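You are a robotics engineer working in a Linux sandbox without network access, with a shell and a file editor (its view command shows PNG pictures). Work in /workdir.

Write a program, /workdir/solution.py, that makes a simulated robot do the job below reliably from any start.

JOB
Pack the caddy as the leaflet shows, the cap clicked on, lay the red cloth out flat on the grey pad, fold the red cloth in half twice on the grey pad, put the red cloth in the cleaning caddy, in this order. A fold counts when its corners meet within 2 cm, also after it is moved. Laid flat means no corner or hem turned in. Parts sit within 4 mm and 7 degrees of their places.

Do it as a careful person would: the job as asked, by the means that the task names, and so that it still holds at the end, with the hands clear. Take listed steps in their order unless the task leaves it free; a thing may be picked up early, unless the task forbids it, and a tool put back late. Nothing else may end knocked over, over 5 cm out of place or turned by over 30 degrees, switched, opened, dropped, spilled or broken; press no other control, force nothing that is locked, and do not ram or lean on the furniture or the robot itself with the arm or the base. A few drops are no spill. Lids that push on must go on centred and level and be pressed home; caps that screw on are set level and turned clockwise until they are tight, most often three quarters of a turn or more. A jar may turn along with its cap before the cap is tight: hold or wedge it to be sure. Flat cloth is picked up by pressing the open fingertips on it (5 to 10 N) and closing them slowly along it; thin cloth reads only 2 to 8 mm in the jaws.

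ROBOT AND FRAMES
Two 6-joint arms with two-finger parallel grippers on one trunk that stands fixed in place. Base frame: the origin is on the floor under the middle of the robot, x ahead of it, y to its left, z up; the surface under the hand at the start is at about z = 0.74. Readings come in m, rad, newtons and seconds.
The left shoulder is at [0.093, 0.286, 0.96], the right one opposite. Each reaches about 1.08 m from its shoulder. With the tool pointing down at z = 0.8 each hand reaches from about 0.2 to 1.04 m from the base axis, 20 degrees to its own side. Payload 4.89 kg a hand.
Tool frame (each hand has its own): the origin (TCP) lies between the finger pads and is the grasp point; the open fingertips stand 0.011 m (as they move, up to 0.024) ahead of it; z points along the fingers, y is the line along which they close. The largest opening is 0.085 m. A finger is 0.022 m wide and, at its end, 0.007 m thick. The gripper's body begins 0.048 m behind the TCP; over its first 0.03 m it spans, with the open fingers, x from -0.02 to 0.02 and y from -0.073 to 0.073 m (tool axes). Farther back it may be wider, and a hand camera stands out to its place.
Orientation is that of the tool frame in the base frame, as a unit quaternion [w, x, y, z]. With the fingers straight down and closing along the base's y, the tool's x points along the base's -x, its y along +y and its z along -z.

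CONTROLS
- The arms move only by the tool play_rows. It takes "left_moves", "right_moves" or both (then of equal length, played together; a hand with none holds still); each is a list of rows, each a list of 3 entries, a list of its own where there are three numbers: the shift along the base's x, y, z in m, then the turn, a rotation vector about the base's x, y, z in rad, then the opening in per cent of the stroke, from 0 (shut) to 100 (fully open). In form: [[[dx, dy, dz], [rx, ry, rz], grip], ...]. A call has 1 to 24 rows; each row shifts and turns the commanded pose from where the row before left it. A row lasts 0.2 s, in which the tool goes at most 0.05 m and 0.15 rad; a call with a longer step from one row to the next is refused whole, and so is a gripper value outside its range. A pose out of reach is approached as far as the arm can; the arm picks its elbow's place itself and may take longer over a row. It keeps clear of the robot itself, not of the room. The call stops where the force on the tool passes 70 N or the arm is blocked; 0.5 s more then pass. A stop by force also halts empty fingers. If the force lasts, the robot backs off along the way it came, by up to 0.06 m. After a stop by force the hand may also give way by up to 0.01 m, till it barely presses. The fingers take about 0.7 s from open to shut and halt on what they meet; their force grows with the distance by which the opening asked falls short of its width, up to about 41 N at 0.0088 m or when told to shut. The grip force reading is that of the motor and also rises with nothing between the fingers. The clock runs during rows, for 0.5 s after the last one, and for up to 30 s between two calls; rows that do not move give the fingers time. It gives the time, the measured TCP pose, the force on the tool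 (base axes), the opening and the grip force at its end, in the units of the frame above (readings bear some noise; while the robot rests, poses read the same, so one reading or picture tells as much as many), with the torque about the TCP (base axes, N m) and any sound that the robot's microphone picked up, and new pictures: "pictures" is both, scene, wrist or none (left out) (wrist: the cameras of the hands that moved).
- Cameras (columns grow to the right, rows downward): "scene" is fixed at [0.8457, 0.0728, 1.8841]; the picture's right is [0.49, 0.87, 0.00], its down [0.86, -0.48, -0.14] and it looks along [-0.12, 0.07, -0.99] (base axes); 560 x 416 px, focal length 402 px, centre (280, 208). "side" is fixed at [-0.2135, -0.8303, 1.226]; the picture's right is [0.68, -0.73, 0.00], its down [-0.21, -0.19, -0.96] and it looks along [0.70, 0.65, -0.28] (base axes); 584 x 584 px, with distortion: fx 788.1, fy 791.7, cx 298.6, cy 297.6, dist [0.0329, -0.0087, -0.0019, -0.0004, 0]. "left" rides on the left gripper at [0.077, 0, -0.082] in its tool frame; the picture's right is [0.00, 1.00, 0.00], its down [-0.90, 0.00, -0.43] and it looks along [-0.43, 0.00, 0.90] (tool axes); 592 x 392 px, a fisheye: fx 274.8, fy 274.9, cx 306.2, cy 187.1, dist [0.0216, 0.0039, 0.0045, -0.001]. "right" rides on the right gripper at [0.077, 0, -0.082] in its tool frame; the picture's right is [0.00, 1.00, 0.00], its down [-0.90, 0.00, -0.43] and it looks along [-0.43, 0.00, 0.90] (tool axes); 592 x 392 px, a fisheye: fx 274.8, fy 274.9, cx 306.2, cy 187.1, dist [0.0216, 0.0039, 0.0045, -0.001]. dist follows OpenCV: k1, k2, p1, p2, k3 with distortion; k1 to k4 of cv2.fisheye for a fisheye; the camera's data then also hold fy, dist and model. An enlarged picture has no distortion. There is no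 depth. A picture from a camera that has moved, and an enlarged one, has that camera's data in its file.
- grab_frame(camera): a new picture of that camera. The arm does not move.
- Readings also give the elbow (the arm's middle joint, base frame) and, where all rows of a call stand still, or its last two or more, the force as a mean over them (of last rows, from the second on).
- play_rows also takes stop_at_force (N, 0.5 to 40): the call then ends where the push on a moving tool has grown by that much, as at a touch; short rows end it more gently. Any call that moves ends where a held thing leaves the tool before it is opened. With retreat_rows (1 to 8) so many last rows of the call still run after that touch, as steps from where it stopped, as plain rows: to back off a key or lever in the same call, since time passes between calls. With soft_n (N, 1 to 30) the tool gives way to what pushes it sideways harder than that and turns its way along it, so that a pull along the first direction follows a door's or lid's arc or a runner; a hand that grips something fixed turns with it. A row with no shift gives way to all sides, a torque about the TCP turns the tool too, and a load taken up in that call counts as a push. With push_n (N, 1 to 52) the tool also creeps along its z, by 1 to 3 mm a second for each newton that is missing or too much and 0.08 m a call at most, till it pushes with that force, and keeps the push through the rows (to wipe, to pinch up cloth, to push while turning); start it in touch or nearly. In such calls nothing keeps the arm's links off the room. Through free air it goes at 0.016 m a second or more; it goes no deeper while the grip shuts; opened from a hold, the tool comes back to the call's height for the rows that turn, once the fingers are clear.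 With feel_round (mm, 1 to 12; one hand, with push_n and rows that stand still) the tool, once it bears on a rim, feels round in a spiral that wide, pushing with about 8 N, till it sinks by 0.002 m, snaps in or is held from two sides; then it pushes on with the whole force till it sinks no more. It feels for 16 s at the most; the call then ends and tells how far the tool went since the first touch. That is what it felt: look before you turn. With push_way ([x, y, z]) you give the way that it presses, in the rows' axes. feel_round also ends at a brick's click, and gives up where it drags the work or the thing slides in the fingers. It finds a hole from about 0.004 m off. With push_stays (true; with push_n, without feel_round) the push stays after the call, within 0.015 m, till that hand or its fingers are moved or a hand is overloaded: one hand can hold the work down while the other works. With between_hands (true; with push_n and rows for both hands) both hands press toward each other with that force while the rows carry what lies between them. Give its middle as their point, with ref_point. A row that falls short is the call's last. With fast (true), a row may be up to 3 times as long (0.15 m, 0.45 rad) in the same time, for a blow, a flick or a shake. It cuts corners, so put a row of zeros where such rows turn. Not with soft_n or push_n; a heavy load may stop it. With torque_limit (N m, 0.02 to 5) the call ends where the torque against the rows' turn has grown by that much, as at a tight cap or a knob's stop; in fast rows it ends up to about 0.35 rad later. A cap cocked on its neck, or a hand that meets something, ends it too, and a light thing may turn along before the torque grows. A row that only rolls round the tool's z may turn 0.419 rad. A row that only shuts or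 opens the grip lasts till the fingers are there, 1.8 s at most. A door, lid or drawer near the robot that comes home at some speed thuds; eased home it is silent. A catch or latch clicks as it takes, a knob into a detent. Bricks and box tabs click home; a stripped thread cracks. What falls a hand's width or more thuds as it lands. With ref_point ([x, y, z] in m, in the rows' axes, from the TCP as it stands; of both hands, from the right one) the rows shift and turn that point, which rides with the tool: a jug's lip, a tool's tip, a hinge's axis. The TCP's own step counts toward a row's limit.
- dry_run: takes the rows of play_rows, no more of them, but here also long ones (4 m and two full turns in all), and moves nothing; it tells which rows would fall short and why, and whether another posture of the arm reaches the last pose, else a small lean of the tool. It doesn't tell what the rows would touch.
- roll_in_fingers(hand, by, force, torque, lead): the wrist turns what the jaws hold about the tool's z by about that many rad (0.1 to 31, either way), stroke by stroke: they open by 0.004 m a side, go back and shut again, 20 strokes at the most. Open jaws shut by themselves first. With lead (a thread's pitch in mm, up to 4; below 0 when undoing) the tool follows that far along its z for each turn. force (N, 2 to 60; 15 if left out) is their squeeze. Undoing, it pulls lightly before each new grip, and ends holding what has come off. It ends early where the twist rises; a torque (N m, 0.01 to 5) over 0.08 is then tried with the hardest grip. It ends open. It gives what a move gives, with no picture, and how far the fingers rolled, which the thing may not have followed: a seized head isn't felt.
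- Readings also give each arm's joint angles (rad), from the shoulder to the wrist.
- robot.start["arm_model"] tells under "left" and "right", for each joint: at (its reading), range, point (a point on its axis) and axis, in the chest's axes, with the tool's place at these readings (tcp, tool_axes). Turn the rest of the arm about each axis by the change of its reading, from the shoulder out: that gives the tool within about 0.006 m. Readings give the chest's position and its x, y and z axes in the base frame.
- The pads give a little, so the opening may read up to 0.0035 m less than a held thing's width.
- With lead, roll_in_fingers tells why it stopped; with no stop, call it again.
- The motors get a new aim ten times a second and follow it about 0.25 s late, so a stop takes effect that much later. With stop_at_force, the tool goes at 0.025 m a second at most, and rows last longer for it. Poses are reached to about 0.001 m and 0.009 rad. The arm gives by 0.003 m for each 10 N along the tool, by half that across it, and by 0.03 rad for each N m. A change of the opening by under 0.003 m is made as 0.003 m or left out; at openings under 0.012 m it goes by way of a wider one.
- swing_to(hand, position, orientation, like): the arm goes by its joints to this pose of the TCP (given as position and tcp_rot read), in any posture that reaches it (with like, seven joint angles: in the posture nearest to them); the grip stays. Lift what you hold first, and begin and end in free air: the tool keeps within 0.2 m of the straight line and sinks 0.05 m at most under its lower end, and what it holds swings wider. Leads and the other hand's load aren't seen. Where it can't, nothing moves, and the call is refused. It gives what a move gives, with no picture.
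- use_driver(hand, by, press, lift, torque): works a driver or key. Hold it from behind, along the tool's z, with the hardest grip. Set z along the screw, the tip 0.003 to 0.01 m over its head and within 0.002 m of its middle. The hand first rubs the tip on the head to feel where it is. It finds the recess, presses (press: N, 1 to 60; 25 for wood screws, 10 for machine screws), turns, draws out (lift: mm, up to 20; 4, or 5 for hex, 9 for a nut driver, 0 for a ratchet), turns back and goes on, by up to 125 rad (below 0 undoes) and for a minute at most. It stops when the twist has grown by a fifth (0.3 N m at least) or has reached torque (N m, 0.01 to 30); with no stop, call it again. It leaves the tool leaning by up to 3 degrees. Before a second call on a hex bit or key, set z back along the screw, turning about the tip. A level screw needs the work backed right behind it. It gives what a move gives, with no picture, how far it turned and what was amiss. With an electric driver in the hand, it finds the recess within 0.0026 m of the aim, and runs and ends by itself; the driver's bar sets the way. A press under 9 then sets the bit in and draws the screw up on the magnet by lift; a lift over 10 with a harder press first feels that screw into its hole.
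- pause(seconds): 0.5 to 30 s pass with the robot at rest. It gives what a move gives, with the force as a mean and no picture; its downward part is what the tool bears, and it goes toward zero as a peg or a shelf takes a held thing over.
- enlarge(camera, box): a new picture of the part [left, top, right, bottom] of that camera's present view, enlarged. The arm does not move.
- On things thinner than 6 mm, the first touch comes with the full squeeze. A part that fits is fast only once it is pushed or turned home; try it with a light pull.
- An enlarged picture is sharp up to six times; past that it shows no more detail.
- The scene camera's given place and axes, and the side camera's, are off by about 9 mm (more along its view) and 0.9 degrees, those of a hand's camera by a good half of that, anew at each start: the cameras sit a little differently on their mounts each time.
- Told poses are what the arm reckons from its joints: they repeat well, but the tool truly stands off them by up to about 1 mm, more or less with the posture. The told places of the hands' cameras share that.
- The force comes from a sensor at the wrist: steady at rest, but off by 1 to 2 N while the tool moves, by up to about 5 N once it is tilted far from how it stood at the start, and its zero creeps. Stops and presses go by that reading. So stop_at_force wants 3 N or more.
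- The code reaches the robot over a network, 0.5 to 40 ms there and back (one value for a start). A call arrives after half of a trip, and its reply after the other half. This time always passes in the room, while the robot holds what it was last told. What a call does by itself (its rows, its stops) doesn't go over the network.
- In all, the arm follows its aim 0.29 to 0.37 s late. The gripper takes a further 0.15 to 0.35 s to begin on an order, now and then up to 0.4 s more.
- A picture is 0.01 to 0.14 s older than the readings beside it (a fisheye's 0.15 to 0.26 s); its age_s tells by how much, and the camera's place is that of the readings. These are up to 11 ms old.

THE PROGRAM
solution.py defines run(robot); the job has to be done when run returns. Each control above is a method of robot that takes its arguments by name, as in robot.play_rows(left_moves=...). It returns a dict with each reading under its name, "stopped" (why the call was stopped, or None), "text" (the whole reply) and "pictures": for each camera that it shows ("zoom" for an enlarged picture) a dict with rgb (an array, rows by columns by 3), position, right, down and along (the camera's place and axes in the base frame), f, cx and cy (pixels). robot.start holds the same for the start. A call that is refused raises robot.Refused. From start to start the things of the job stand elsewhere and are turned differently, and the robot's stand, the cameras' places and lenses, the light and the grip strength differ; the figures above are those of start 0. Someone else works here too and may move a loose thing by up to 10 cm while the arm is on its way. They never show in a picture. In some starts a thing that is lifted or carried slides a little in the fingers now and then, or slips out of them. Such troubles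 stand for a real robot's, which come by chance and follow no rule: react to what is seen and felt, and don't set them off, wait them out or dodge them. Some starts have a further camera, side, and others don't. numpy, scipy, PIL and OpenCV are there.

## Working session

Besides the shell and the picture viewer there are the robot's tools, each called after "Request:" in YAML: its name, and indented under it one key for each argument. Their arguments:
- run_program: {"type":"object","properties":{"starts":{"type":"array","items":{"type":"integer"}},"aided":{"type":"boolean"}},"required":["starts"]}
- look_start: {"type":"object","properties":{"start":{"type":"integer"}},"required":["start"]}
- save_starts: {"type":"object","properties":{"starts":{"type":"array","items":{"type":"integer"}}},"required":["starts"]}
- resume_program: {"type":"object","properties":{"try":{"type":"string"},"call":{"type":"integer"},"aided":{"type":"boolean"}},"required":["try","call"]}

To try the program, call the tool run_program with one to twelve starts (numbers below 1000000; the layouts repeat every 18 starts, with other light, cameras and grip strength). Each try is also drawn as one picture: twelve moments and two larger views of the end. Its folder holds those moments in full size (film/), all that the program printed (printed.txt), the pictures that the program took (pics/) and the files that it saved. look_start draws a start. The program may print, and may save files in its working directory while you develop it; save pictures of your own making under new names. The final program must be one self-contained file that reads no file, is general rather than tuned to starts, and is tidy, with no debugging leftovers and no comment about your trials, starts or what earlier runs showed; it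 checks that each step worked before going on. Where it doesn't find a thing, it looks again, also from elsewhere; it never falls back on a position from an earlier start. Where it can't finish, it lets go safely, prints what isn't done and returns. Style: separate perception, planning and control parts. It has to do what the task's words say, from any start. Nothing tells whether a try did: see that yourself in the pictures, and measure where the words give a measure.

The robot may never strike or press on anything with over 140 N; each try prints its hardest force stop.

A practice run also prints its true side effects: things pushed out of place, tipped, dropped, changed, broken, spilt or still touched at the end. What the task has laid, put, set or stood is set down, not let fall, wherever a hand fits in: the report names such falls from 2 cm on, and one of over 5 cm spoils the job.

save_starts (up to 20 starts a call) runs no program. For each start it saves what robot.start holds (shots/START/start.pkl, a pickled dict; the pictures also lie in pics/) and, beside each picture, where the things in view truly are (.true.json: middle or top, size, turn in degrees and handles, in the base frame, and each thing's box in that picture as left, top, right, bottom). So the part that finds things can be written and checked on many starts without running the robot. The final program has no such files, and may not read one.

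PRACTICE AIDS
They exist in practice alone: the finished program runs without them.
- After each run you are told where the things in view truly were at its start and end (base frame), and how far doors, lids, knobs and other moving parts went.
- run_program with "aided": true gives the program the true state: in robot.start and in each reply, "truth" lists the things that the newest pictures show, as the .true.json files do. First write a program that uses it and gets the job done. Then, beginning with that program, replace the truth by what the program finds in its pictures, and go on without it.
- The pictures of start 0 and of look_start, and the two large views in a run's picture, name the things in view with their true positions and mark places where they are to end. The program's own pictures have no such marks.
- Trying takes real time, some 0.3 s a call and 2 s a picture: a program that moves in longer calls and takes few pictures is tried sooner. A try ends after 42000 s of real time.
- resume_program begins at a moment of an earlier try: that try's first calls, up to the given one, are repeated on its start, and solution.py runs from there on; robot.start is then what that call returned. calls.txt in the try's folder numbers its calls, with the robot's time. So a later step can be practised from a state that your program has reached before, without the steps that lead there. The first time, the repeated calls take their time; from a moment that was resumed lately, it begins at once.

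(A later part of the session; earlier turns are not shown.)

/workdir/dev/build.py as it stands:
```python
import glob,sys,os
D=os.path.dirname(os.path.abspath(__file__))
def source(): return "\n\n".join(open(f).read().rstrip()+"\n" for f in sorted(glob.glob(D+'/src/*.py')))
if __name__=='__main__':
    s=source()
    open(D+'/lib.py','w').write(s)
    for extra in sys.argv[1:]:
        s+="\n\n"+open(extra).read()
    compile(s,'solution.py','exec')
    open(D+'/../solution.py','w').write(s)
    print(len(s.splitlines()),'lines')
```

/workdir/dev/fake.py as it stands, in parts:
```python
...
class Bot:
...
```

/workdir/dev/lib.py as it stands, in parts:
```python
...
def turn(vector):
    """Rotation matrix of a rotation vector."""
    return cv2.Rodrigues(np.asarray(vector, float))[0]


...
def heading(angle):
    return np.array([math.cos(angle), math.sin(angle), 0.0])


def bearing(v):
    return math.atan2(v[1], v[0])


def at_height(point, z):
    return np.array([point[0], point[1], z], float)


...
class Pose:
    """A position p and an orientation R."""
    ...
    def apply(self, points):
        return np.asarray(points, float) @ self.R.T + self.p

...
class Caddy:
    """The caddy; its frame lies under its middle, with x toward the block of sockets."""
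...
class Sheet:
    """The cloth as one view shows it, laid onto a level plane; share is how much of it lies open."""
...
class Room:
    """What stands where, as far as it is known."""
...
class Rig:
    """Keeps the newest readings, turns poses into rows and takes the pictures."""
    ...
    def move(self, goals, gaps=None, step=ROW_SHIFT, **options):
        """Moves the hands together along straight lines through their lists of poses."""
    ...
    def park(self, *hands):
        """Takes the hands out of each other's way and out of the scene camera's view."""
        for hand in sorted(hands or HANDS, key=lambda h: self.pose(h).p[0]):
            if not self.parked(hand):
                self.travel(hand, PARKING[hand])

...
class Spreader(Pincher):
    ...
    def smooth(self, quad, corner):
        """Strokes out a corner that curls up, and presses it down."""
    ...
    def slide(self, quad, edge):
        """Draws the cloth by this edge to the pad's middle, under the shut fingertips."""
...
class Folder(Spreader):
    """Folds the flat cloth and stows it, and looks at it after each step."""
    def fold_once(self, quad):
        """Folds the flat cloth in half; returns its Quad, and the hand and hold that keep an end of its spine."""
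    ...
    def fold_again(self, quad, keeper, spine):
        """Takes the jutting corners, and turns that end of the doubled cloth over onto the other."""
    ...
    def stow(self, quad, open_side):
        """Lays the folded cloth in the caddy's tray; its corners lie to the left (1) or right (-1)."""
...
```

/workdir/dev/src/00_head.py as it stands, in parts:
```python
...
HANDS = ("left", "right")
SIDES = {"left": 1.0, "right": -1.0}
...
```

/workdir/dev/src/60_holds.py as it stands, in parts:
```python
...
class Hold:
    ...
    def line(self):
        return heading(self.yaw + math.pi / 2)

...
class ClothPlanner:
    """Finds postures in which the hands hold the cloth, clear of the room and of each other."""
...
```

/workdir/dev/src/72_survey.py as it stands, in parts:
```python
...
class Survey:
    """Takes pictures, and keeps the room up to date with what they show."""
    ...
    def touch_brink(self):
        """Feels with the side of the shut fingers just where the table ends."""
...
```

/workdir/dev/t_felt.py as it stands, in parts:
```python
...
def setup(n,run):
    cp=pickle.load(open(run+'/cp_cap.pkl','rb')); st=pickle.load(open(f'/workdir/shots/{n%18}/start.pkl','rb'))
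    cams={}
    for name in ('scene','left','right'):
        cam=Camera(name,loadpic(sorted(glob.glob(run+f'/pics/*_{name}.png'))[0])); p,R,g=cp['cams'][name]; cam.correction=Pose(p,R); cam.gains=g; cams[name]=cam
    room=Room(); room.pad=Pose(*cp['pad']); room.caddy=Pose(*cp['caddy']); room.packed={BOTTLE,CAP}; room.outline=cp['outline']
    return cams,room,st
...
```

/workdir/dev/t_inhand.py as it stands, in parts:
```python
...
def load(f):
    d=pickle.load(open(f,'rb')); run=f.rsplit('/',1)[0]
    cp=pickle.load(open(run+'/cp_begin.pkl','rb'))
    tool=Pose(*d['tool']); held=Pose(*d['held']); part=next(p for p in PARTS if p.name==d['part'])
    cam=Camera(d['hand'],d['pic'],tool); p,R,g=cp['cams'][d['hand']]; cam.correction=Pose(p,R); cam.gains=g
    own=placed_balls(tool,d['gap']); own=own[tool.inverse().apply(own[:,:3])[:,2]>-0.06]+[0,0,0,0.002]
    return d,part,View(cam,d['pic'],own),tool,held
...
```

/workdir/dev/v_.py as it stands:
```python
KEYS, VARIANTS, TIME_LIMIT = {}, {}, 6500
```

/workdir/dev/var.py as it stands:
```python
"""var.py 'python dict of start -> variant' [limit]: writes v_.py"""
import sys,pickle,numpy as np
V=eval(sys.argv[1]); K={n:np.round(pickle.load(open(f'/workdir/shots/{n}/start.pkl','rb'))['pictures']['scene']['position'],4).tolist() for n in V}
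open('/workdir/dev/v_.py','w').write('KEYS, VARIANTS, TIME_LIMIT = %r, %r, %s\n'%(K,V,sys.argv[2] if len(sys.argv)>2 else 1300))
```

```bash
cd /workdir/dev; cat src/72_survey.py src/70_ctl.py
```

```text
# ======================================================================================
# Control: looking
# ======================================================================================

FAIR_FIT, GOOD_FIT, SURE_FIT = 0.55, 0.68, 0.79


class Survey:
    """Takes pictures, and keeps the room up to date with what they show."""

    def __init__(self, rig, room):
        self.rig, self.room = rig, room
        self.views = {part: [] for part in PARTS}
        self.cap_known = False

    def begin(self):
        """Finds the pad and the table, and from the pad's outline how each camera sits on its mount."""
        rig, room = self.rig, self.room
        rig.move(PARKING)
        scene = rig.look("scene")
        room.pad = seen = Pad.spot(scene) or self.search_pad()
        room.leaflet = spot_leaflet(scene, room.pad)
        for _ in range(2):
            views = self.pad_views("left") + self.pad_views("right")
            guess = next(filter(None, map(Pad.spot, views)), room.pad)
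            room.pad, shares = calibrate(guess, views, 0.05, 0.01)
            log("calibrated", room.pad.p, np.round(shares, 2))  #D
            if np.median(shares) > 0.6:
                break
        room.pad = calibrate(self.touch_pad(), views, 0.005)[0]
        log("touched", room.pad.p)  #D
        rig.park()
        aim_camera(scene, seen.p, room.pad.p)
        calibrate(room.pad, [rig.zoom("scene", room.pad.p, 0.56)], 1e-5)
        room.outline = spot_table(scene, room.pad)
        runs = np.arange(Pad.SIDE / 2, 0.4, 0.002)
        room.brink = runs[within(room.outline, room.pad.apply(np.outer(runs, [-1, 0, 0])))].max(initial=runs[0])
        self.touch_brink()

    def search_pad(self):
        """Looks for the pad again, then with each hand's camera from high up."""
        rig = self.rig
        pad = Pad.spot(rig.look("scene"))
        for hand in HANDS:
            if pad is None:
                rig.move({hand: Pose([0.55, 0.12 * SIDES[hand], 1.15], tool_axes())})
                pad = Pad.spot(rig.look(hand))
                rig.move({hand: PARKING[hand]})
        if pad is None:
            raise Hopeless("the grey pad is not to be seen")
        return pad

    def touch_brink(self):
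        """Feels with the side of the shut fingers just where the table ends."""
        rig, room = self.rig, self.room
        ahead = room.pad.R[:, 0]
        tool = Pose(room.pad.apply([-room.brink - 0.011, -0.05, finger_reach(0.0) - 0.018]),
                    tool_axes(bearing(ahead)))
        rig.travel("right", tool.shifted(-0.04 * ahead), 0.0)
        touched = (rig.move({"right": tool.shifted(-0.008 * ahead)}, step=0.005, stop_at_force=4.0)
                   or rig.move({"right": tool.shifted(0.012 * ahead)}, step=0.001, stop_at_force=3.0))
        if touched:
            room.brink -= (rig.pose("right").p - tool.p) @ ahead
        log("brink", touched, room.brink, room.pad.p[0] - room.brink, rig.force("right"))  #D
        rig.move({"right": tool.shifted(-0.04 * ahead)})

    def touch_pad(self):
        """The pad's pose, with its height as the shut fingertips feel it."""
        rig, pad = self.rig, self.room.pad
        tool = Pose(pad.apply([-0.08, -0.06, finger_reach(0.0)]), tool_axes())
        rig.travel("right", tool.raised(0.04), 0.0)
        touched = (rig.move({"right": tool.raised(0.006)}, step=0.005, stop_at_force=4.0)
                   or rig.move({"right": tool.raised(-0.008)}, step=0.001, stop_at_force=3.0))
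        height = rig.pose("right").p[2] - tool.p[2]
        rig.move({"right": tool.raised(0.04)})
        return pad.raised(height) if touched and abs(height) < 0.006 else pad

    def pad_views(self, hand):
        """Views of the pad from all round, taken with one hand."""
        rig, side, views = self.rig, SIDES[hand], []
        rig.park(other_hand(hand))
        for yaws, leans in (((0.0,), (0.45,)), ((-1.5 * side, -1.2 * side), (-0.2, 0.0, 0.2)),
                            ((0.0,), (-0.1, 0.1)), ((1.5 * side, 1.2 * side), (-0.2, 0.0, 0.2)),
                            ((2.6 * side, 2.2 * side), (-0.5, -0.7))):
            pose = plan_look(rig.arms[hand], rig.cameras[hand].mount, self.room.pad.p, 0.38,
                             self.room, yaws, leans)
            if pose:
                rig.travel(hand, pose)
                views.append(rig.look(hand))
        return views

    def screened(self, view, without=None):
        return view.behind(self.room.boxes(without, cloth=False))

    def overview(self):
        """Finds the caddy, the leaflet, the loose parts and the cloth with the scene camera."""
        rig, room = self.rig, self.room
        rig.park()
        scene = rig.look("scene")
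        room.leaflet = spot_leaflet(scene, room.pad)
        room.caddy = rough = Caddy.spot(scene, room.table) or room.caddy or self.search_caddy()
        zooms = [rig.zoom("scene", rough.raised(Caddy.HEIGHT).p, 0.42)]
        room.caddy = Caddy.refine(rough, [zooms[0].behind(room.part_boxes())], 0.01)[0]
        earlier, room.loose = room.loose, {}
        for part in (BOTTLE, ERASER, BRUSH, CAP):
            if part in room.packed:
                continue
            hints = [scene.on_level(middle, room.table + 0.02)
                     for middle in colour_blobs(self.screened(scene), part.key, room.outline)[:3]]
            best = FAIR_FIT
            for hint in ([earlier[part].p] if part in earlier else []) + hints:
                view = next((z for z in zooms if z.frames(hint, 75)), None)
                if view is None:
                    view = rig.zoom("scene", hint, 0.42)
                    zooms.append(view)
                best = max(best, self.spot(part, view, best))
                if best > SURE_FIT:
                    break
        room.heap = spot_heap(scene.behind(room.part_boxes()), room.table, room.outline)
        told(self)  #D

    def sweep(self, near):
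        """Yields slanting views of the whole table, taken with the hands from a point outward and from two sides."""
        pad = self.room.pad
        grid = pad.apply(brick((-0.08, 0.14), (-0.55, -0.3, 0.0, 0.3, 0.55), (0.0,)))
        points = [at_height(near, pad.p[2])] + sorted(grid, key=lambda point: np.linalg.norm(point - near))
        for yaws, point in itertools.product(((0.0, 0.6, -0.6), (1.3, -1.3)), points):
            hand = HANDS[int(point[1] < pad.p[1])]
            if self.peer(hand, point, 0.36, yaws=yaws, leans=(0.3, 0.45, 0.15, 0.0)):
                yield self.rig.zoom(hand, point, 0.42)

    def search_caddy(self):
        """Looks for the caddy with the hands' cameras."""
        for view in self.sweep(self.room.pad.p):
            caddy = Caddy.spot(self.rig.look(view.camera.name), self.room.table)
            if caddy:
                self.rig.park()
                return caddy
        raise Hopeless("the caddy is not to be seen")

    def cloth(self):
        """Finds the caddy and the cloth, and takes the cloth's shape; with a hand's camera if need be."""
        room = self.room
        self.overview()
        for view in itertools.chain([None], self.sweep(room.pad.p)):
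            if view:
                room.heap = spot_heap(view.behind(room.part_boxes()), room.table, room.outline)
            if room.heap:
                middle = at_height(room.heap.pose.p, room.level_at(room.heap.pose.p) + 0.002)
                size = max(2 * np.linalg.norm(room.heap.half[:2]) + 0.06, 0.3)
                sheet = self.cloth_round(middle, size, view.camera.name if view else "scene")
                if sheet.share:
                    return sheet
        raise Hopeless("the cloth is not to be seen")

    def cloth_round(self, middle, size, camera="scene"):
        """The cloth as an enlarged view of this size shows it round a point."""
        view = self.rig.zoom(camera, middle, size).behind(self.room.part_boxes() + [self.room.leaflet])
        return Sheet(view, middle, size + 0.04, self.room.outline)

    def spot(self, part, view, least):
        """Seeks a part in a view and notes its pose if the fit passes least; returns the fit, or zero."""
        view = self.screened(view, part)
        pose, score = spot_part(part, view, self.room.outline, self.room.level_at)
        log("  spot", part.name, view.camera.name, round(score, 2), pose and pose.p)  #D
        if score > least:
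            self.room.loose[part], self.views[part] = pose, [view]
            self.cap_known &= part is not CAP
        return score if score > least else 0.0

    def peer(self, hand, point, distance, **choices):
        """Takes the hand's camera to where it looks at the point; tells whether it could."""
        rig = self.rig
        pose = plan_look(rig.arms[hand], rig.cameras[hand].mount, point, distance, self.room, **choices)
        if pose:
            rig.park(other_hand(hand))
            rig.travel(hand, pose, STROKE)
        return pose is not None

    def find(self, part, near):
        """Looks for a part from above, in its seat, in the caddy, and from a point on all over the table."""
        room = self.room
        self.overview()
        if part not in room.loose or np.linalg.norm((room.loose[part].p - room.seat(part).p)[:2]) < 0.03:
            self.check_seat(part)
        if part not in room.loose:
            self.check_tray(part)
        if part not in room.loose and not any(self.spot(part, view, GOOD_FIT) for view in self.sweep(near)):
            raise Hopeless("the %s is not to be seen" % part.name)

    def check_tray(self, part):
        """Seeks a part that has fallen into the caddy or onto its walls, from above and then from aside."""
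        rig, room = self.rig, self.room
        rig.park()
        view = rig.zoom("scene", room.caddy.p, 0.42).behind(room.part_boxes() + [room.leaflet])
        pose, score = max((spot_part(model, view, room.outline, lambda _: room.table + height, PROPPED)
                           for model in ([part, FELT] if part is ERASER else [part])
                           for height in (Caddy.FLOOR, Caddy.WALL_HEIGHT)), key=lambda fit: fit[1])
        log("  on the caddy", round(score, 2), pose and off(rig, part, pose))  #D
        if score > FAIR_FIT and self.peer("right", pose.p, 0.24, leans=np.arange(0.2, 0.9, 0.1)):
            views = [view, self.close_up("right", part, pose)]
            pose, score = refine_part(part, pose, views, PROPPED, WIDE_REACHES)
            log("  from aside", round(score, 2), off(rig, part, pose))  #D
            if score > FAIR_FIT + 0.05:
                room.loose[part], self.views[part] = pose, views

    def close_up(self, hand, part, pose):
        return self.screened(self.rig.zoom(hand, pose.p, 1.1 * part.size.max() + 0.05), part)

    def check_loose(self, hand, part):
        """Takes a close look at a loose part, and finds it anew if it has been moved."""
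        room = self.room
        view = self.close_up(hand, part, room.loose[part])
        pose, score = refine_part(part, room.loose[part], [view])
        unmoved = np.linalg.norm(pose.p - room.loose[part].p) < 0.004
        log("  check", part.name, round(score, 2), off(self.rig, part, pose))  #D
        if score > GOOD_FIT:
            self.views[part] = self.views[part][-2:] + [view] if unmoved else [view]
            room.loose[part] = refine_part(part, pose, self.views[part], reaches=(0.004, 0.003))[0]
            log("  joint", len(self.views[part]), off(self.rig, part, room.loose[part]))  #D
            return room.loose[part]
        propped, score = refine_part(part, pose, self.views[part][-2:] + [view], PROPPED, WIDE_REACHES)
        log("  propped", round(score, 2), off(self.rig, part, propped))  #D
        if not self.spot(part, self.rig.zoom(hand, pose.p, 0.4), max(score - 0.05, FAIR_FIT)):
            if score < GOOD_FIT:
                del room.loose[part]
                raise Trouble("the %s is not where it was seen" % part.name)
            room.loose[part], self.views[part] = propped, self.views[part] + [view]
        return room.loose[part]

    def in_hand(self, hand):
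        """The held part's pose in the tool's frame as the hand's camera shows it; None if it does not."""
        tool, (part, held) = self.rig.pose(hand), self.rig.loads[hand]
        view = self.close_up(hand, part, tool @ held).seen_from(tool)
        tips = Pose([0.0, 0.0, finger_reach(self.rig.gap(hand))])
        guesses = [tips @ Pose(np.zeros(3), turn([0.0, pivot, 0.0])) @ tips.inverse() @ held
                   for pivot in (0.0, 0.15, -0.15)]
        pose, share = max((fit_pose(part, guess, [view], GRIPPED, (0.008, 0.004, 0.002, 0.001))
                           for guess in guesses), key=lambda fit: fit[1])
        log("  in hand", part.name, round(share, 2), (1000 * (pose.p - held.p)).round(1), np.degrees(turn_between(held.R, pose.R)).round(1), off(self.rig, part, tool @ pose))  #D
        return pose if share > 0.35 else None

    def check_cap(self):
        """Looks at an end of the loose cap, to tell its open end from its top."""
        rig, room = self.rig, self.room
        cap = room.loose[CAP]
        for hand in sorted(HANDS, key=lambda h: np.linalg.norm(cap.p - rig.arms[h].base)):
            endwise = wrap(bearing(cap.R[:, 2]) - rig.arms[hand].outward(cap.p), math.pi)
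            choices = {} if abs(cap.R[2, 2]) > 0.7 else dict(
                yaws=endwise + np.array([0.0, 0.5, -0.5, 0.8, -0.8]), leans=(0.35, 0.6))
            if self.peer(hand, cap.p, 0.22, **choices):
                cap = self.check_loose(hand, CAP)
                view = self.views[CAP][-1]
                seen = refine_part(CAP, cap, [view], reaches=(0.003, 0.0015))[0]
                facing = cap.R[:, 2] @ unit(view.pose.p - cap.p)
                log("  hollow", round(hollowness(view, seen), 2), round(facing, 2))  #D
                if abs(facing) > 0.3:
                    if (hollowness(view, seen) > 0.2) == (facing > 0):
                        room.loose[CAP] = Pose(cap.p, cap.R * [1, -1, -1])
                    self.cap_known = True
                    return

    def check_caddy(self, hand, point):
        """Takes a close look at the caddy round a point; returns how far that point has moved."""
        rig, room = self.rig, self.room
        part, held = rig.loads[hand] or (None, None)
        screens = room.part_boxes(part) + (part.boxes(rig.pose(hand) @ held) if part else [])
        before = room.caddy
        pose, share = Caddy.refine(before, [rig.zoom(hand, point, 0.3).behind(screens)])
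        log("  caddy", round(share, 2), caddy_off(rig, pose))  #D
        if share < FAIR_FIT:
            wide = rig.look(hand).behind(screens)
            guesses = [before, Caddy.spot(rig.look("scene"), room.table), Caddy.spot(wide, room.table)]
            pose, share = max((Caddy.refine(guess, [wide], 0.02) for guess in guesses if guess),
                              key=lambda fit: fit[1])
            log("  caddy anew", round(share, 2), caddy_off(rig, pose))  #D
            if share < 0.4:
                raise Trouble("the caddy is not where it was seen")
        room.caddy = pose
        return np.linalg.norm((pose @ before.inverse()).apply(point) - point)

    def track_caddy(self, screen):
        """Looks at the caddy past the hands and a screen."""
        rig, room = self.rig, self.room
        before, screens = room.caddy, room.part_boxes() + [screen]
        pose, share = Caddy.refine(before, [rig.zoom("scene", before.p, 0.42).behind(screens)], 0.01)
        log("  tracked", round(share, 2), caddy_off(rig, pose))  #D
        if share < FAIR_FIT:
            guess = Caddy.spot(rig.look("scene"), room.table) or before
            pose, share = Caddy.refine(guess, [rig.zoom("scene", guess.p, 0.42).behind([screen])], 0.02)
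            log("  tracked anew", round(share, 2), caddy_off(rig, pose))  #D
        if share > FAIR_FIT:
            room.caddy = pose

    def check_seat(self, part):
        """Looks at a part's place; a part that is seen there counts as loose at that pose."""
        room = self.room
        elsewhere, room.loose[part] = room.loose.get(part), room.seat(part).raised(0.01)
        reached = self.peer("right", room.seat(part).p, 0.24, leans=np.arange(0.2, 0.9, 0.1))
        del room.loose[part]
        if not reached:
            raise Trouble("the caddy is out of reach")
        self.check_caddy("right", room.seat(part).p)
        seat = room.seat(part)
        view = self.close_up("right", part, seat)
        fits = [refine_part(part, seat.raised(height), [view], (0.001, 0.001, 0.004, 0.03, 0.03, 0.05),
                            (0.006, 0.004, 0.002)) for height in (0.0, 0.01, 0.02)]
        pose, score = max(fits, key=lambda fit: fit[1] - 4.0 * abs(fit[0].p[2] - seat.p[2]))
        log("  seated", part.name, [round(f[1], 2) for f in fits], (pose.p - seat.p) * 1000, round(part.offset(pose, seat)[1], 3), off(self.rig, part, pose))  #D
        if score > 0.45:
            room.loose[part], self.views[part] = pose, []
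        elif elsewhere:
            room.loose[part] = elsewhere
# ======================================================================================
# Control: the robot's motions and senses
# ======================================================================================

ROW_SHIFT, ROW_TURN, ROWS_PER_CALL = 0.046, 0.144, 24
PARKING = {"left": Pose([0.45, 0.5, 1.05], tool_axes()), "right": Pose([0.45, -0.5, 1.05], tool_axes())}


def other_hand(hand):
    return HANDS[hand == HANDS[0]]


class Rig:
    """Keeps the newest readings, turns poses into rows and takes the pictures."""

    def __init__(self, robot, room):
        self.robot, self.room = robot, room
        self.reading = robot.start
        chest = np.array(robot.start["chest position"])
        self.arms = {h: ArmModel(robot.start["arm_model"][h], chest) for h in HANDS}
        self.cameras = {name: Camera(name, robot.start["pictures"][name],
                                     self.pose(name) if name in HANDS else None)
                        for name in HANDS + ("scene",)}
        self.asked = {h: self.gap(h) for h in HANDS}
        self.loads = dict.fromkeys(HANDS)
        self.still = True

    def pose(self, hand):
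        w, x, y, z = self.reading[hand + "_tcp_rot"]
        return Pose(self.reading[hand + "_position"], Rotation.from_quat([x, y, z, w]).as_matrix())

    def gap(self, hand):
        return self.reading[hand + "_finger_gap"]

    def force(self, hand):
        return np.array(self.reading[hand + "_wrist_force"])

    def squeeze(self, hand):
        return self.reading[hand + "_grip_force"]

    def heard(self, *sounds):
        return any(line.startswith("heard") and sound in line
                   for line in self.reading["text"].splitlines() for sound in sounds)

    def balls(self, hand):
        return self.arms[hand].balls(self.pose(hand), self.gap(hand))

    def play(self, paths, gaps=None, **options):
        """Plays one row for each pose of the hands' paths; tells whether a touch ended it."""
        count = len(next(iter(paths.values())))
        gaps = {h: np.broadcast_to((gaps or {}).get(h, self.asked[h]), count) for h in paths}
        last = {h: self.pose(h) for h in paths}
        for hand, path in paths.items():
            if not all(self.arms[hand].reaches(pose, 0.001) for pose in path):
                raise Trouble("the %s hand cannot reach along its path" % hand)
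        for first in range(0, count, ROWS_PER_CALL):
            moves = {}
            for hand, path in paths.items():
                rows = []
                for i in range(first, min(first + ROWS_PER_CALL, count)):
                    self.asked[hand] = float(np.clip(gaps[hand][i], 0.0, STROKE))
                    rows.append([(path[i].p - last[hand].p).tolist(),
                                 turn_between(last[hand].R, path[i].R).tolist(),
                                 100.0 * self.asked[hand] / STROKE])
                    last[hand] = path[i]
                moves[hand + "_moves"] = rows
            try:
                self.reading, self.still = self.robot.play_rows(**moves, **options), False
            except self.robot.Refused as refusal:
                raise Trouble("the robot refused a move: %s" % refusal) from refusal
            played(self, paths, count, options)  #D
            reason = self.reading["stopped"]
            if reason and ("as much as was asked" in reason
                           or "feel_round" in options and "left the tool" not in reason):
                return True
            if reason:
                raise Stopped(reason)
        return False

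    def move(self, goals, gaps=None, step=ROW_SHIFT, **options):
        """Moves the hands together along straight lines through their lists of poses."""
        goals = {h: [self.pose(h)] + (g if isinstance(g, list) else [g]) for h, g in goals.items()}
        paths = {h: [] for h in goals}
        for leg in range(1, len(next(iter(goals.values())))):
            count = 1
            for poses in goals.values():
                a, b = poses[leg - 1], poses[leg]
                count = max(count, math.ceil(np.linalg.norm(b.p - a.p) / step),
                            math.ceil(np.linalg.norm(turn_between(a.R, b.R)) / ROW_TURN))
            for hand, poses in goals.items():
                paths[hand] += [poses[leg - 1].toward(poses[leg], (i + 1) / count)
                                for i in range(count)]
        return self.play(paths, gaps, **options)

    def grip(self, gaps, rows=1, **options):
        """Takes the fingers to these openings, in so many rows."""
        return self.play({h: [self.pose(h)] * rows for h in gaps},
                         {h: np.linspace(self.asked[h], g, rows + 1)[1:] for h, g in gaps.items()},
                         **options)

    def travel(self, hand, goal, gap=None):
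        """Takes the hand, with what it holds, round the obstacles to the goal."""
        widest = max(self.gap(hand), gap or 0.0)
        other = self.balls(other_hand(hand))
        if ball_gap(self.arms[hand].balls(goal, self.gap(hand) if gap is None else gap), other) < -0.008:
            raise Trouble("the hands are in each other's way")
        route = plan_route(self.arms[hand], self.pose(hand), goal, widest, self.room, other, self.loads[hand])
        self.move({hand: route}, None if gap is None else {hand: gap})

    def parked(self, hand):
        return np.linalg.norm(self.pose(hand).p - PARKING[hand].p) < 0.01

    def park(self, *hands):
        """Takes the hands out of each other's way and out of the scene camera's view."""
        for hand in sorted(hands or HANDS, key=lambda h: self.pose(h).p[0]):
            if not self.parked(hand):
                self.travel(hand, PARKING[hand])

    def rest(self, seconds=0.5):
        self.reading, self.still = self.robot.pause(seconds=seconds), True

    def view(self, camera, take, key):
        if not self.still:
            self.rest()
        balls = [self.balls(hand) for hand in HANDS if hand != camera]
        if camera in HANDS:
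            tool, own = self.pose(camera), placed_balls(self.pose(camera), self.gap(camera))
            balls.append(own[tool.inverse().apply(own[:, :3])[:, 2] > -0.06])
        blockers = np.vstack(balls) + [0.0, 0.0, 0.0, 0.002]
        reply = take()
        pictured(self, camera, reply)  #D
        return View(self.cameras[camera], reply["pictures"][key], blockers)

    def look(self, camera):
        return self.view(camera, lambda: self.robot.grab_frame(camera=camera), camera)

    def zoom(self, camera, point, size):
        """An enlarged view that is about this high (m) at the point."""
        own = self.cameras[camera]
        eye = (self.pose(camera) @ own.mount if camera in HANDS else own.mount) @ own.correction
        shape = np.array([1.0, 1.0]) if camera in HANDS else own.lens.size / own.lens.size[1]
        half = min(own.lens.f[0] * math.atan(size / 2 / np.linalg.norm(point - eye.p)), 190.0) * shape
        middle = np.clip(own.lens.pixels(eye.inverse().apply(point)), half, own.lens.size - half)
        box = [int(v) for v in np.concatenate([middle - half, middle + half])]
        return self.view(camera, lambda: self.robot.enlarge(camera=camera, box=box), "zoom")
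```

```bash
cd /workdir/dev; cat src/75_pack.py; cat t_cloth.py
```

```text
# ======================================================================================
# Control: packing the caddy
# ======================================================================================

CAP_DEPTH = 0.026


class Packer:
    """Takes each part to its seat."""

    def __init__(self, rig, room, survey):
        self.rig, self.room, self.survey = rig, room, survey
        self.sighted = None

    def pack(self, part):
        """Moves the part till it is seen to sit in its place."""
        room, planner = self.room, PartPlanner(part, self.rig.arms, self.room)
        troubled, near = False, room.pad.p
        for _ in range(16):
            try:
                if troubled:
                    self.free_hands()
                    room.loose.pop(part, None)
                    troubled = False
                if self.advance(part, planner, near):
                    room.packed.add(part)
                    del room.loose[part]
                    return
            except Trouble as trouble:
                log("TROUBLE", trouble)  #D
                print("Trying again, as %s." % trouble)
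                troubled = True
                near = next((self.rig.pose(hand).p for hand in HANDS if not self.rig.parked(hand)), near)
        raise Hopeless("the %s does not get into its place" % part.name)

    def advance(self, part, planner, near):
        """Takes the part one move nearer to its seat; tells whether it sat there already."""
        room = self.room
        if part not in room.loose:
            self.survey.find(part, near)
        if self.in_seat(part) and self.finish(part):
            return True
        if part is CAP and not self.survey.cap_known:
            self.survey.check_cap()
        transfer = planner.first_transfer(room.loose[part])
        if transfer: log(part.name, transfer.hand, transfer.source.p, transfer.target.p, round(transfer.cost, 1), transfer.grasp.width, transfer.grasp.depth)  #D
        if transfer is None:
            self.rake(part, *planner.raking(room.loose[part]))
        elif self.pick(part, transfer):
            self.deliver(part, transfer)
        return False

    def in_seat(self, part, proud=0.025):
        """Whether the part stands in its place, at most this much too high."""
        pose, seat = self.room.loose[part], self.room.seat(part)
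        return (np.linalg.norm((pose.p - seat.p)[:2]) < 0.007 and pose.p[2] - seat.p[2] < proud
                and part.offset(pose, seat)[1] < 0.14)

    def finish(self, part):
        """Presses the cap on, or a part home that stands proud; tells whether it then sits well."""
        if part is CAP or not self.in_seat(part, 0.004):
            self.press(part, (20.0, 35.0, 50.0) if part is CAP else (8.0,))
            self.room.loose.pop(part)
            self.survey.check_seat(part)
            if part not in self.room.loose:
                raise Trouble("the %s has left its place" % part.name)
        return self.in_seat(part, 0.005)

    def rake(self, part, hand, tool, way):
        """Sets the shut fingertips on the part and draws it along."""
        rig = self.rig
        log("  RAKE", hand, tool.p, way)  #D
        rig.park(other_hand(hand))
        rig.travel(hand, tool.raised(0.06), 0.0)
        rig.move({hand: tool.raised(0.025)}, step=0.01, stop_at_force=4.0)
        rig.move({hand: tool.raised(-0.004)}, step=0.002, stop_at_force=4.0)
        rig.move({hand: rig.pose(hand).shifted(RAKE * way)}, step=0.004, stop_at_force=12.0)
        rig.move({hand: rig.arms[hand].drawn_in(rig.pose(hand).raised(0.06))})
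        del self.room.loose[part]

    def pick(self, part, transfer):
        """Takes the part up, unless it turns out to be elsewhere."""
        rig, hand, grasp, source = self.rig, transfer.hand, transfer.grasp, transfer.source
        rig.park(other_hand(hand))
        for high in (True, False):
            ready = backed_off(source @ grasp.tool, STAND_OFF)
            if high:
                lowest = placed_balls(ready, STROKE)[:, 2].min()
                ready = rig.arms[hand].drawn_in(ready.raised(max(self.room.table + 0.16 - lowest, 0.03)))
            rig.travel(hand, ready, grasp.opening)
            source = part.nearest_twin(self.survey.check_loose(hand, part), source)
            shift, twist = part.offset(source, transfer.source)
            if shift > 0.012 or twist > 0.2:
                return False
        tool = source @ grasp.tool
        rig.move({hand: backed_off(tool, STAND_OFF - 0.01)})
        if rig.move({hand: tool}, step=0.005, stop_at_force=8.0):
            raise Trouble("the fingers met something on their way to the %s" % part.name)
        del self.room.loose[part]
        rig.grip({hand: grasp.closing})
        held = rig.pose(hand).inverse() @ source
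        rig.loads[hand] = (part, grasp.tool.inverse().shifted((held.p - grasp.tool.inverse().p) * [1, 0, 1]))
        log("  held", part.name, off(rig, part, rig.pose(hand) @ rig.loads[hand][1]))  #D
        self.check_grip(hand, grasp)
        self.sighted = self.survey.in_hand(hand) if part is BRUSH else None
        rig.move({hand: rig.pose(hand).raised(0.045)}, step=0.015)
        self.check_grip(hand, grasp)
        return True

    def holding(self, hand):
        return self.rig.squeeze(hand) > 3.0 and self.rig.gap(hand) > self.rig.asked[hand] + 0.0008

    def check_grip(self, hand, grasp):
        if not self.holding(hand) or self.rig.gap(hand) > grasp.width + 0.003:
            part, self.rig.loads[hand] = self.rig.loads[hand][0], None
            raise Trouble("the fingers do not hold the %s" % part.name)

    def follow_pivot(self, hand):
        """Notes how a long part has swung in the fingers since it was last sighted there."""
        sighted = self.sighted and self.survey.in_hand(hand)
        if sighted:
            part, held = self.rig.loads[hand]
            self.rig.loads[hand], self.sighted = (part, sighted @ self.sighted.inverse() @ held), sighted
            log("  pivot: tip moved", (1000 * (self.rig.pose(hand).R @ (self.rig.loads[hand][1].apply([0, 0, -0.067]) - held.apply([0, 0, -0.067])))).round(1))  #D

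    def carrying(self, hand, pose):
        """The tool's pose that puts the held part at this pose."""
        return pose @ self.rig.loads[hand][1].inverse()

    def deliver(self, part, transfer):
        """Puts the held part where the transfer ends."""
        if np.linalg.norm(transfer.target.p - self.room.seat(part).p) > 0.03:
            self.set_down(transfer.hand, transfer.target, transfer.grasp.opening)
        else:
            self.insert(transfer.hand, part, transfer)
            self.release(transfer.hand, transfer.grasp.width + 0.014)
            self.survey.check_seat(part)

    def set_down(self, hand, target, opening):
        rig = self.rig
        tool = self.carrying(hand, target)
        rig.travel(hand, tool.raised(SLIDE + 0.015))
        if not rig.move({hand: tool.raised(0.005)}, step=0.004, stop_at_force=4.0):
            rig.move({hand: tool.raised(-0.006)}, step=0.0015, stop_at_force=3.0)
        part = rig.loads[hand][0]
        self.room.loose[part], self.survey.views[part] = target, []
        self.release(hand, opening)

    def release(self, hand, opening):
        rig = self.rig
        rig.grip({hand: opening})
        rig.loads[hand] = None
        rig.move({hand: rig.arms[hand].drawn_in(backed_off(rig.pose(hand), STAND_OFF))}, step=0.02)

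    def insert(self, hand, part, transfer):
        rig, room = self.rig, self.room
        depth = CAP_DEPTH if part is CAP else Caddy.SOCKET_DEPTH

        def seated():
            return self.carrying(hand, part.nearest_twin(room.seat(part), transfer.target))

        for _ in range(2):
            for _ in range(3):
                rig.travel(hand, seated().raised(depth + SLIDE + 0.005))
                self.check_grip(hand, transfer.grasp)
                if self.survey.check_caddy(hand, room.seat(part).raised(depth).p) < 0.01:
                    break
            self.follow_pivot(hand)
            if self.lower(hand, seated(), depth, 0.004 if part is CAP else 0.018):
                return
            rig.move({hand: rig.pose(hand).raised(SLIDE)}, step=0.01)
        raise Trouble("the %s does not go into its place" % part.name)

    def lower(self, hand, seated, depth, least):
        """Lowers the held part by touch, as it may have slid down; tells if it went in by least or more."""
        rig = self.rig

        def height():
            return rig.pose(hand).p[2] - seated.p[2]

        rig.move({hand: seated.raised(depth + SLIDE)}, step=0.01)
        touched = (rig.move({hand: seated.raised(depth + 0.005)}, step=0.004, stop_at_force=4.0)
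                   or rig.move({hand: seated.raised(depth - 0.008)}, step=0.0015, stop_at_force=4.0))
        rim = max(height(), depth)
        log("  lowered", touched, round(1000 * height(), 1))  #D
        if touched and not rig.heard("snap"):
            rig.grip({hand: rig.asked[hand]}, rows=2, push_n=9.0, feel_round=3.0, push_way=[0, 0, -1])
        if rig.heard("snap"):
            return True
        if height() > rim - 0.0015:
            return False
        rig.move({hand: rig.pose(hand).raised(0.006 - height())}, step=0.004, stop_at_force=12.0)
        if rig.heard("snap"):
            return True
        rig.move({hand: rig.pose(hand).raised(-0.004 - height())}, step=0.0015, stop_at_force=8.0)
        log("  down", round(1000 * height(), 1))  #D
        return not touched or rig.heard("snap") or height() < rim - least

    def press(self, part, forces):
        """Presses a part home with the shut fingertips, harder and harder until it clicks."""
        rig, room = self.rig, self.room

        def on_top():
            top = room.seat(part).raised(part.size[2] / 2 + finger_reach(0.0)).p
            return Pose(top, tool_axes(rig.arms["right"].outward(top)))

        rig.park("left")
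        rig.travel("right", on_top().raised(0.06), 0.0)
        self.survey.check_caddy("right", room.seat(part).p)
        rig.move({"right": on_top().raised(0.035)}, step=0.02)
        if not rig.move({"right": on_top().raised(0.008)}, step=0.004, stop_at_force=4.0):
            rig.move({"right": on_top().raised(-0.005)}, step=0.002, stop_at_force=4.0)
        for force in forces:
            rig.grip({"right": 0.0}, rows=6, push_n=force)
            if rig.heard("snap", "click"):
                break
        rig.move({"right": on_top().raised(0.06)}, step=0.02)

    def free_hands(self):
        """Sets a held part down on the pad, and backs the hands away from where they worked."""
        rig = self.rig
        for hand in HANDS:
            if rig.loads[hand] and self.holding(hand):
                part, held = rig.loads[hand]
                grasp = Grasp(held.inverse(), rig.gap(hand) + 0.005, 0.0, 0.019)
                place = PartPlanner(part, rig.arms, self.room).resting_place(hand, grasp)
                self.set_down(hand, place, grasp.opening)
            elif not rig.parked(hand):
                self.release(hand, min(rig.gap(hand) + 0.015, STROKE))
from t_hem import *
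import time,lib
D=pickle.load(open('t/sheets0.pkl','rb'))
def moved(S,shift):
    S=copy.copy(S); S.plan=copy.copy(S.plan); S.plan.origin=S.plan.origin+shift[:2]; S.outline=S.outline+at_height(shift,0); return S
class Q:
    def __init__(s,m,a,b,yaw=0):
        R=turn(UP*yaw); s.corners=m+np.array([[a,-b,0],[a,b,0],[-a,b,0],[-a,-b,0]])@R.T/2; s.outs=[R@heading(i*math.pi/2) for i in range(4)]; s.middle=m; s.lengths=np.array([b,a,b,a])
    def midpoint(s,e): return (s.corners[e]+s.corners[(e+1)%4])/2
def desc(c): return 'NONE' if c is None else 'cost %.1f %s %s'%(c.cost,'FLIP'*getattr(c,'flip',0),c.way[:2].round())+' '.join('%s %.2f>%.2f d%.0f'%(h[0],np.linalg.norm(x.tilt),np.linalg.norm(c.end[h].tilt),1000*x.draw) for h,x in c.start.items())
def setup(s):
    st=pickle.load(open(f'/workdir/shots/{s}/start.pkl','rb')); R=FakeRig(st); T={}
    for f in glob.glob(f'/workdir/shots/{s}/pics/*.true.json'):
        for t in json.load(open(f))['things']: T.setdefault(t['name'],{}).update(t)
    room=Room(); room.pad=Pose(T['grey pad']['top']); room.caddy=Pose(room.pad.p+[-0.01,-0.31,-0.004]); room.packed=set(PARTS); room.outline=np.array([[-1,0,room.pad.p[0]-0.19]])
    room.leaflet=Box(Pose(room.pad.apply([0.2,0,0]),turn([0,0.55,0]))@Pose([0.05,0,0.16]),(0.1,0.46,0.38))
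    return R,room,T
if __name__=='__main__':
  SH={i:rebuild(D[i][2]) for i in (0,2,4,10,1,14,22)}
  for s in map(int,sys.argv[1:]):
    R,room,T=setup(s); pl=ClothPlanner(R.arms,room); print(s,room.pad.p)
    for i,S in SH.items():
        m=np.array(T['red cloth']['centre']) if i in (0,2,4,10) else room.pad.p+[0,0.03,0]
        S=moved(S,m-S.outline.mean(0)); t0=time.time()
        for k,g in enumerate(spreading_grabs(S)):
            c=pl.spreading(g)
            if c and i!=22: break
            if i==22 and k<4: print('      hem',g.body.round(),desc(c))
            if i==22 and k==3: break
        print('  sheet',i,'grab',k,'unseen %.2f'%g.unseen,desc(c),'%.1fs'%(time.time()-t0))
    m=room.pad.p+[0,0.01,0.002]
    for tag,q,e in (('f1 side',Q(m,.296,.296),(1,3)),('f2 x',Q(m,.296,.148),(0,2)),('f1 x',Q(m,.296,.296),(0,2)),('f2 side',Q(m,.148,.296),(1,3))):
        t0=time.time(); print('  ',tag,desc(pl.folding(q,e)),'%.1fs'%(time.time()-t0))
    for sp in range(4): print('   stow',sp,desc(pl.stowing(Q(m,.148,.148),sp)))
```

```bash
cd /workdir/dev; cat > fake2.py <<'EOF'
"""dry test of folds and stow on the layouts"""
import sys
args=sys.argv[1:]; sys.argv=sys.argv[:1]
from fake import *
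import math,traceback
def Q(m,a,b,yaw=0):
    q=t_cloth.Q(m,a,b,yaw); S=s.Sheet.__new__(s.Sheet); c=q.corners; S.outline=np.vstack([np.linspace(c[i],c[(i+1)%4],100) for i in range(4)]); S.depth=lambda p: np.ones(len(p)); S.share=a*b/.296**2; q.blunt=np.zeros(4); q.sheet=S; S.quad=q; S.end=lambda c,o,w: s.Pose(c,s.turn(s.UP*s.bearing(w))); q.flaw=lambda *f:None; return q
s.Quad=lambda sh:sh.quad; s.tipshot=lambda *a:0; s.inspected=lambda *a:0
for n in map(int,args):
    R,room,T=t_cloth.setup(n); r2=s.Room(); r2.pad=s.Pose(room.pad.p); r2.caddy=s.Pose(room.caddy.p); r2.packed=set(s.PARTS); r2.leaflet=room.leaflet; r2.outline=np.array([[-1,0,room.pad.p[0]-0.19]]); r2.brink=0.19
    bot=Bot(pickle.load(open(f'/workdir/shots/{n}/start.pkl','rb'))); rig=s.Rig(bot,r2); rig.move(s.PARKING); s.Survey(rig,r2).touch_brink(); r2.brink=0.19
    queue=[]
    class Sv:
        track_caddy=staticmethod(lambda b: None)
        cloth_round=staticmethod(lambda *a: queue.pop(0).sheet)
        @staticmethod
        def cloth(): rig.park(); return queue.pop(0).sheet
    f=s.Folder(rig,r2,Sv); f.planner=s.ClothPlanner(rig.arms,r2)
    keeper=s.HANDS[int(r2.pad.p[1]<-0.02)]; sd=s.SIDES[keeper]; t0=bot.r['time_s']
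    try:
        flat=Q(r2.pad.p+[0,0,.002],.296,.296)
        for c in range(4): f.smooth(flat,c); rig.park()
        for e in range(4):
            try: f.slide(Q(r2.pad.p+[0,0,.002]-0.04*flat.outs[e],.296,.296),e)
            except s.Trouble as x: print('  slide',e,x)
            rig.park()
        t0=bot.r['time_s']
        way=s.heading(sd*s.SKEW); side=sd*np.cross(s.UP,way); corner=r2.pad.apply([-0.19-s.OVERHANG,sd*0.12,0.002])
        m=corner+0.074*way-0.148*side; half=Q(m,.148,.296,s.bearing(way))
        queue[:]=[half,half,Q(m-0.074*side,.148,.148,s.bearing(way)),Q(s.at_height([r2.pad.p[0]-0.19+0.063,m[1]-0.07*sd],0.746),.14,.148,0.02),Q(r2.caddy.apply(s.Caddy.TRAY_MIDDLE),.148,.148)]
        quad,k,spine=f.fold_once(flat)
        quad=f.fold_again(quad,k,spine)
        f.stow(quad,-sd); rig.park()
        print(n,r2.pad.p.round(3),keeper,'ok %.0f s'%(bot.r['time_s']-t0))
    except s.Trouble as e:
        print(n,r2.pad.p.round(3),keeper,'TROUBLE',e,[(x.name,x.line[:60]) for x in traceback.extract_tb(e.__traceback__)][1:4])
EOF
python3 var.py '{}' 6000; python3 build.py dbg.py v_.py; time python3 fake2.py 0 1 5 9 11 17
```

```text
3297 lines
0 [0.78  0.015 0.744] left TROUBLE the hands have no room to shove the folded cloth [('stow', 'hold = self.take_folded(quad, aside)'), ('take_folded', 'self.shove(quad, depth)'), ('shove', 'rig, (hand, steps) = self.rig, self.planner.shoving(quad, de')]
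1 [ 0.78  -0.135  0.744] right TROUBLE the hands have no room to smooth the cloth [('smooth', 'hand, steps = self.planner.stroking(quad, corner)'), ('stroking', 'raise Trouble("the hands have no room to smooth the cloth")')]
5 [ 0.83  -0.085  0.744] right TROUBLE the hands have no room to smooth the cloth [('smooth', 'hand, steps = self.planner.stroking(quad, corner)'), ('stroking', 'raise Trouble("the hands have no room to smooth the cloth")')]
9 [ 0.78  -0.035  0.744] right TROUBLE the hands have no room to smooth the cloth [('smooth', 'hand, steps = self.planner.stroking(quad, corner)'), ('stroking', 'raise Trouble("the hands have no room to smooth the cloth")')]
11 [0.78  0.065 0.744] left TROUBLE the hands have no room to smooth the cloth [('smooth', 'hand, steps = self.planner.stroking(quad, corner)'), ('stroking', 'raise Trouble("the hands have no room to smooth the cloth")')]
17 [ 0.83  -0.035  0.744] right TROUBLE the hands have no room to smooth the cloth [('smooth', 'hand, steps = self.planner.stroking(quad, corner)'), ('stroking', 'raise Trouble("the hands have no room to smooth the cloth")')]
real	0m3.068s
user	0m3.079s
sys	0m0.152s
```

```bash
cd /workdir/dev; cat > undef.py <<'EOF'
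"""crude check for undefined / unused global names and attributes"""
import ast,sys,builtins,symtable,re,collections
fn=sys.argv[1]; src=open(fn).read(); tree=ast.parse(src); top=symtable.symtable(src,fn,'exec')
glob={s.get_name() for s in top.get_symbols() if s.is_assigned() or s.is_imported() or s.is_namespace()}
used=collections.Counter()
def walk(t):
    for s in t.get_symbols():
        if (s.is_global() or t is top) and s.is_referenced():
            used[s.get_name()]+=1
            if s.get_name() not in glob and not hasattr(builtins,s.get_name()): print('UNDEFINED',s.get_name(),'in',t.get_name())
        if t is not top and t.get_type()=='function' and s.is_local() and not s.is_referenced() and not s.is_namespace() and not s.get_name().startswith(('_','.')) and s.get_name()!='self':
            if not any(s.get_name() in [x.get_name() for x in c.get_symbols() if x.is_free()] for c in t.get_children()): print('unused local',s.get_name(),'in',t.get_name())
    for c in t.get_children(): walk(c)
walk(top)
print('unused globals',sorted(g for g in glob if not used[g] and g!='run'))
loads={n.attr for n in ast.walk(tree) if isinstance(n,ast.Attribute) and isinstance(n.ctx,ast.Load)}
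stores={n.attr for n in ast.walk(tree) if isinstance(n,ast.Attribute) and isinstance(n.ctx,ast.Store)}
defs=set()
for c in ast.walk(tree):
    if isinstance(c,ast.ClassDef):
        for b in c.body:
            if isinstance(b,ast.FunctionDef): defs.add(b.name)
            if isinstance(b,ast.Assign): defs|={n.id for t in b.targets for n in ast.walk(t) if isinstance(n,ast.Name)}
print('unused attrs',sorted(a for a in (defs|stores)-loads if not a.startswith('__') and len(re.findall(r'\b'+a+r'\b',src))<2 or (a in (defs|stores)-loads and not a.startswith('__') and a.islower())))
import numpy,cv2,math,itertools,heapq,functools,copy
from scipy import ndimage
from scipy.spatial.transform import Rotation
known=set().union(*map(lambda o:set(dir(o)),(numpy,numpy.ndarray,numpy.linalg,cv2,cv2.fisheye,math,itertools,heapq,functools,copy,ndimage,Rotation,dict,list,set,str,numpy.random,numpy.random.Generator,itertools.chain)))
print('unknown attrs',sorted(loads-defs-stores-known))
print('long lines',sum(len(l)>120 for l in src.split('\n')))
EOF
python3 - <<'EOF'
import re
s=open('/workdir/dev/build.py').read()
s=s.replace("if __name__=='__main__':\n    s=source()","def clean(): return ''.join(l for l in source().splitlines(True) if not l.rstrip().endswith('#D'))\nif __name__=='__main__':\n    s=source()")
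s=s.replace("    for extra in sys.argv[1:]:","    open(D+'/clean.py','w').write(clean())\n    if sys.argv[1:]==['final']: s=clean(); sys.argv[1:]=[]\n    for extra in sys.argv[1:]:")
open('/workdir/dev/build.py','w').write(s)
EOF
python3 build.py dbg.py v_.py; python3 undef.py clean.py
```

```text
3297 lines
unused local model in fit_pose
unused local c in lambda
unused local pose in misses
unused local corrections in misses
unused local pose in spot
unused local pose in boxes
unused local angles in lathe
unused local pose in boxes
unused local eye in first_hits
unused local rays in first_hits
unused local count in colour_blobs
unused local count in segment
unused local run in evenly
unused local x in hand_balls
unused local without in part_boxes
unused local margin in route
unused local point in first_transfer
unused local shift in shifted
unused local span in spanned
unused local t in course
unused local end in hem_grab
unused local point in hem_grab
unused local out in hem_grab
unused local inside in tip_grab
unused local back in hanging
unused local height in hanging
unused local angle in leaning
unused local motion in sliding
unused local side in sliding
unused local yaw in sliding
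unused local motion in steered
unused local shifts in steered
unused local i in steered
unused local chest in __init__
unused local rows in grip
unused local tips in in_hand
unused local view in check_seat
unused local rise in gather
unused local hold in gather
unused local depth in slide
unused local sunk in shove
unused globals []
unused attrs ['blue', 'easy_pose', 'lowest', 'red']
unknown attrs ['Refused', 'enlarge', 'equations', 'grab_frame', 'neighbors', 'pause', 'play_rows', 'simplices']
long lines 0
```

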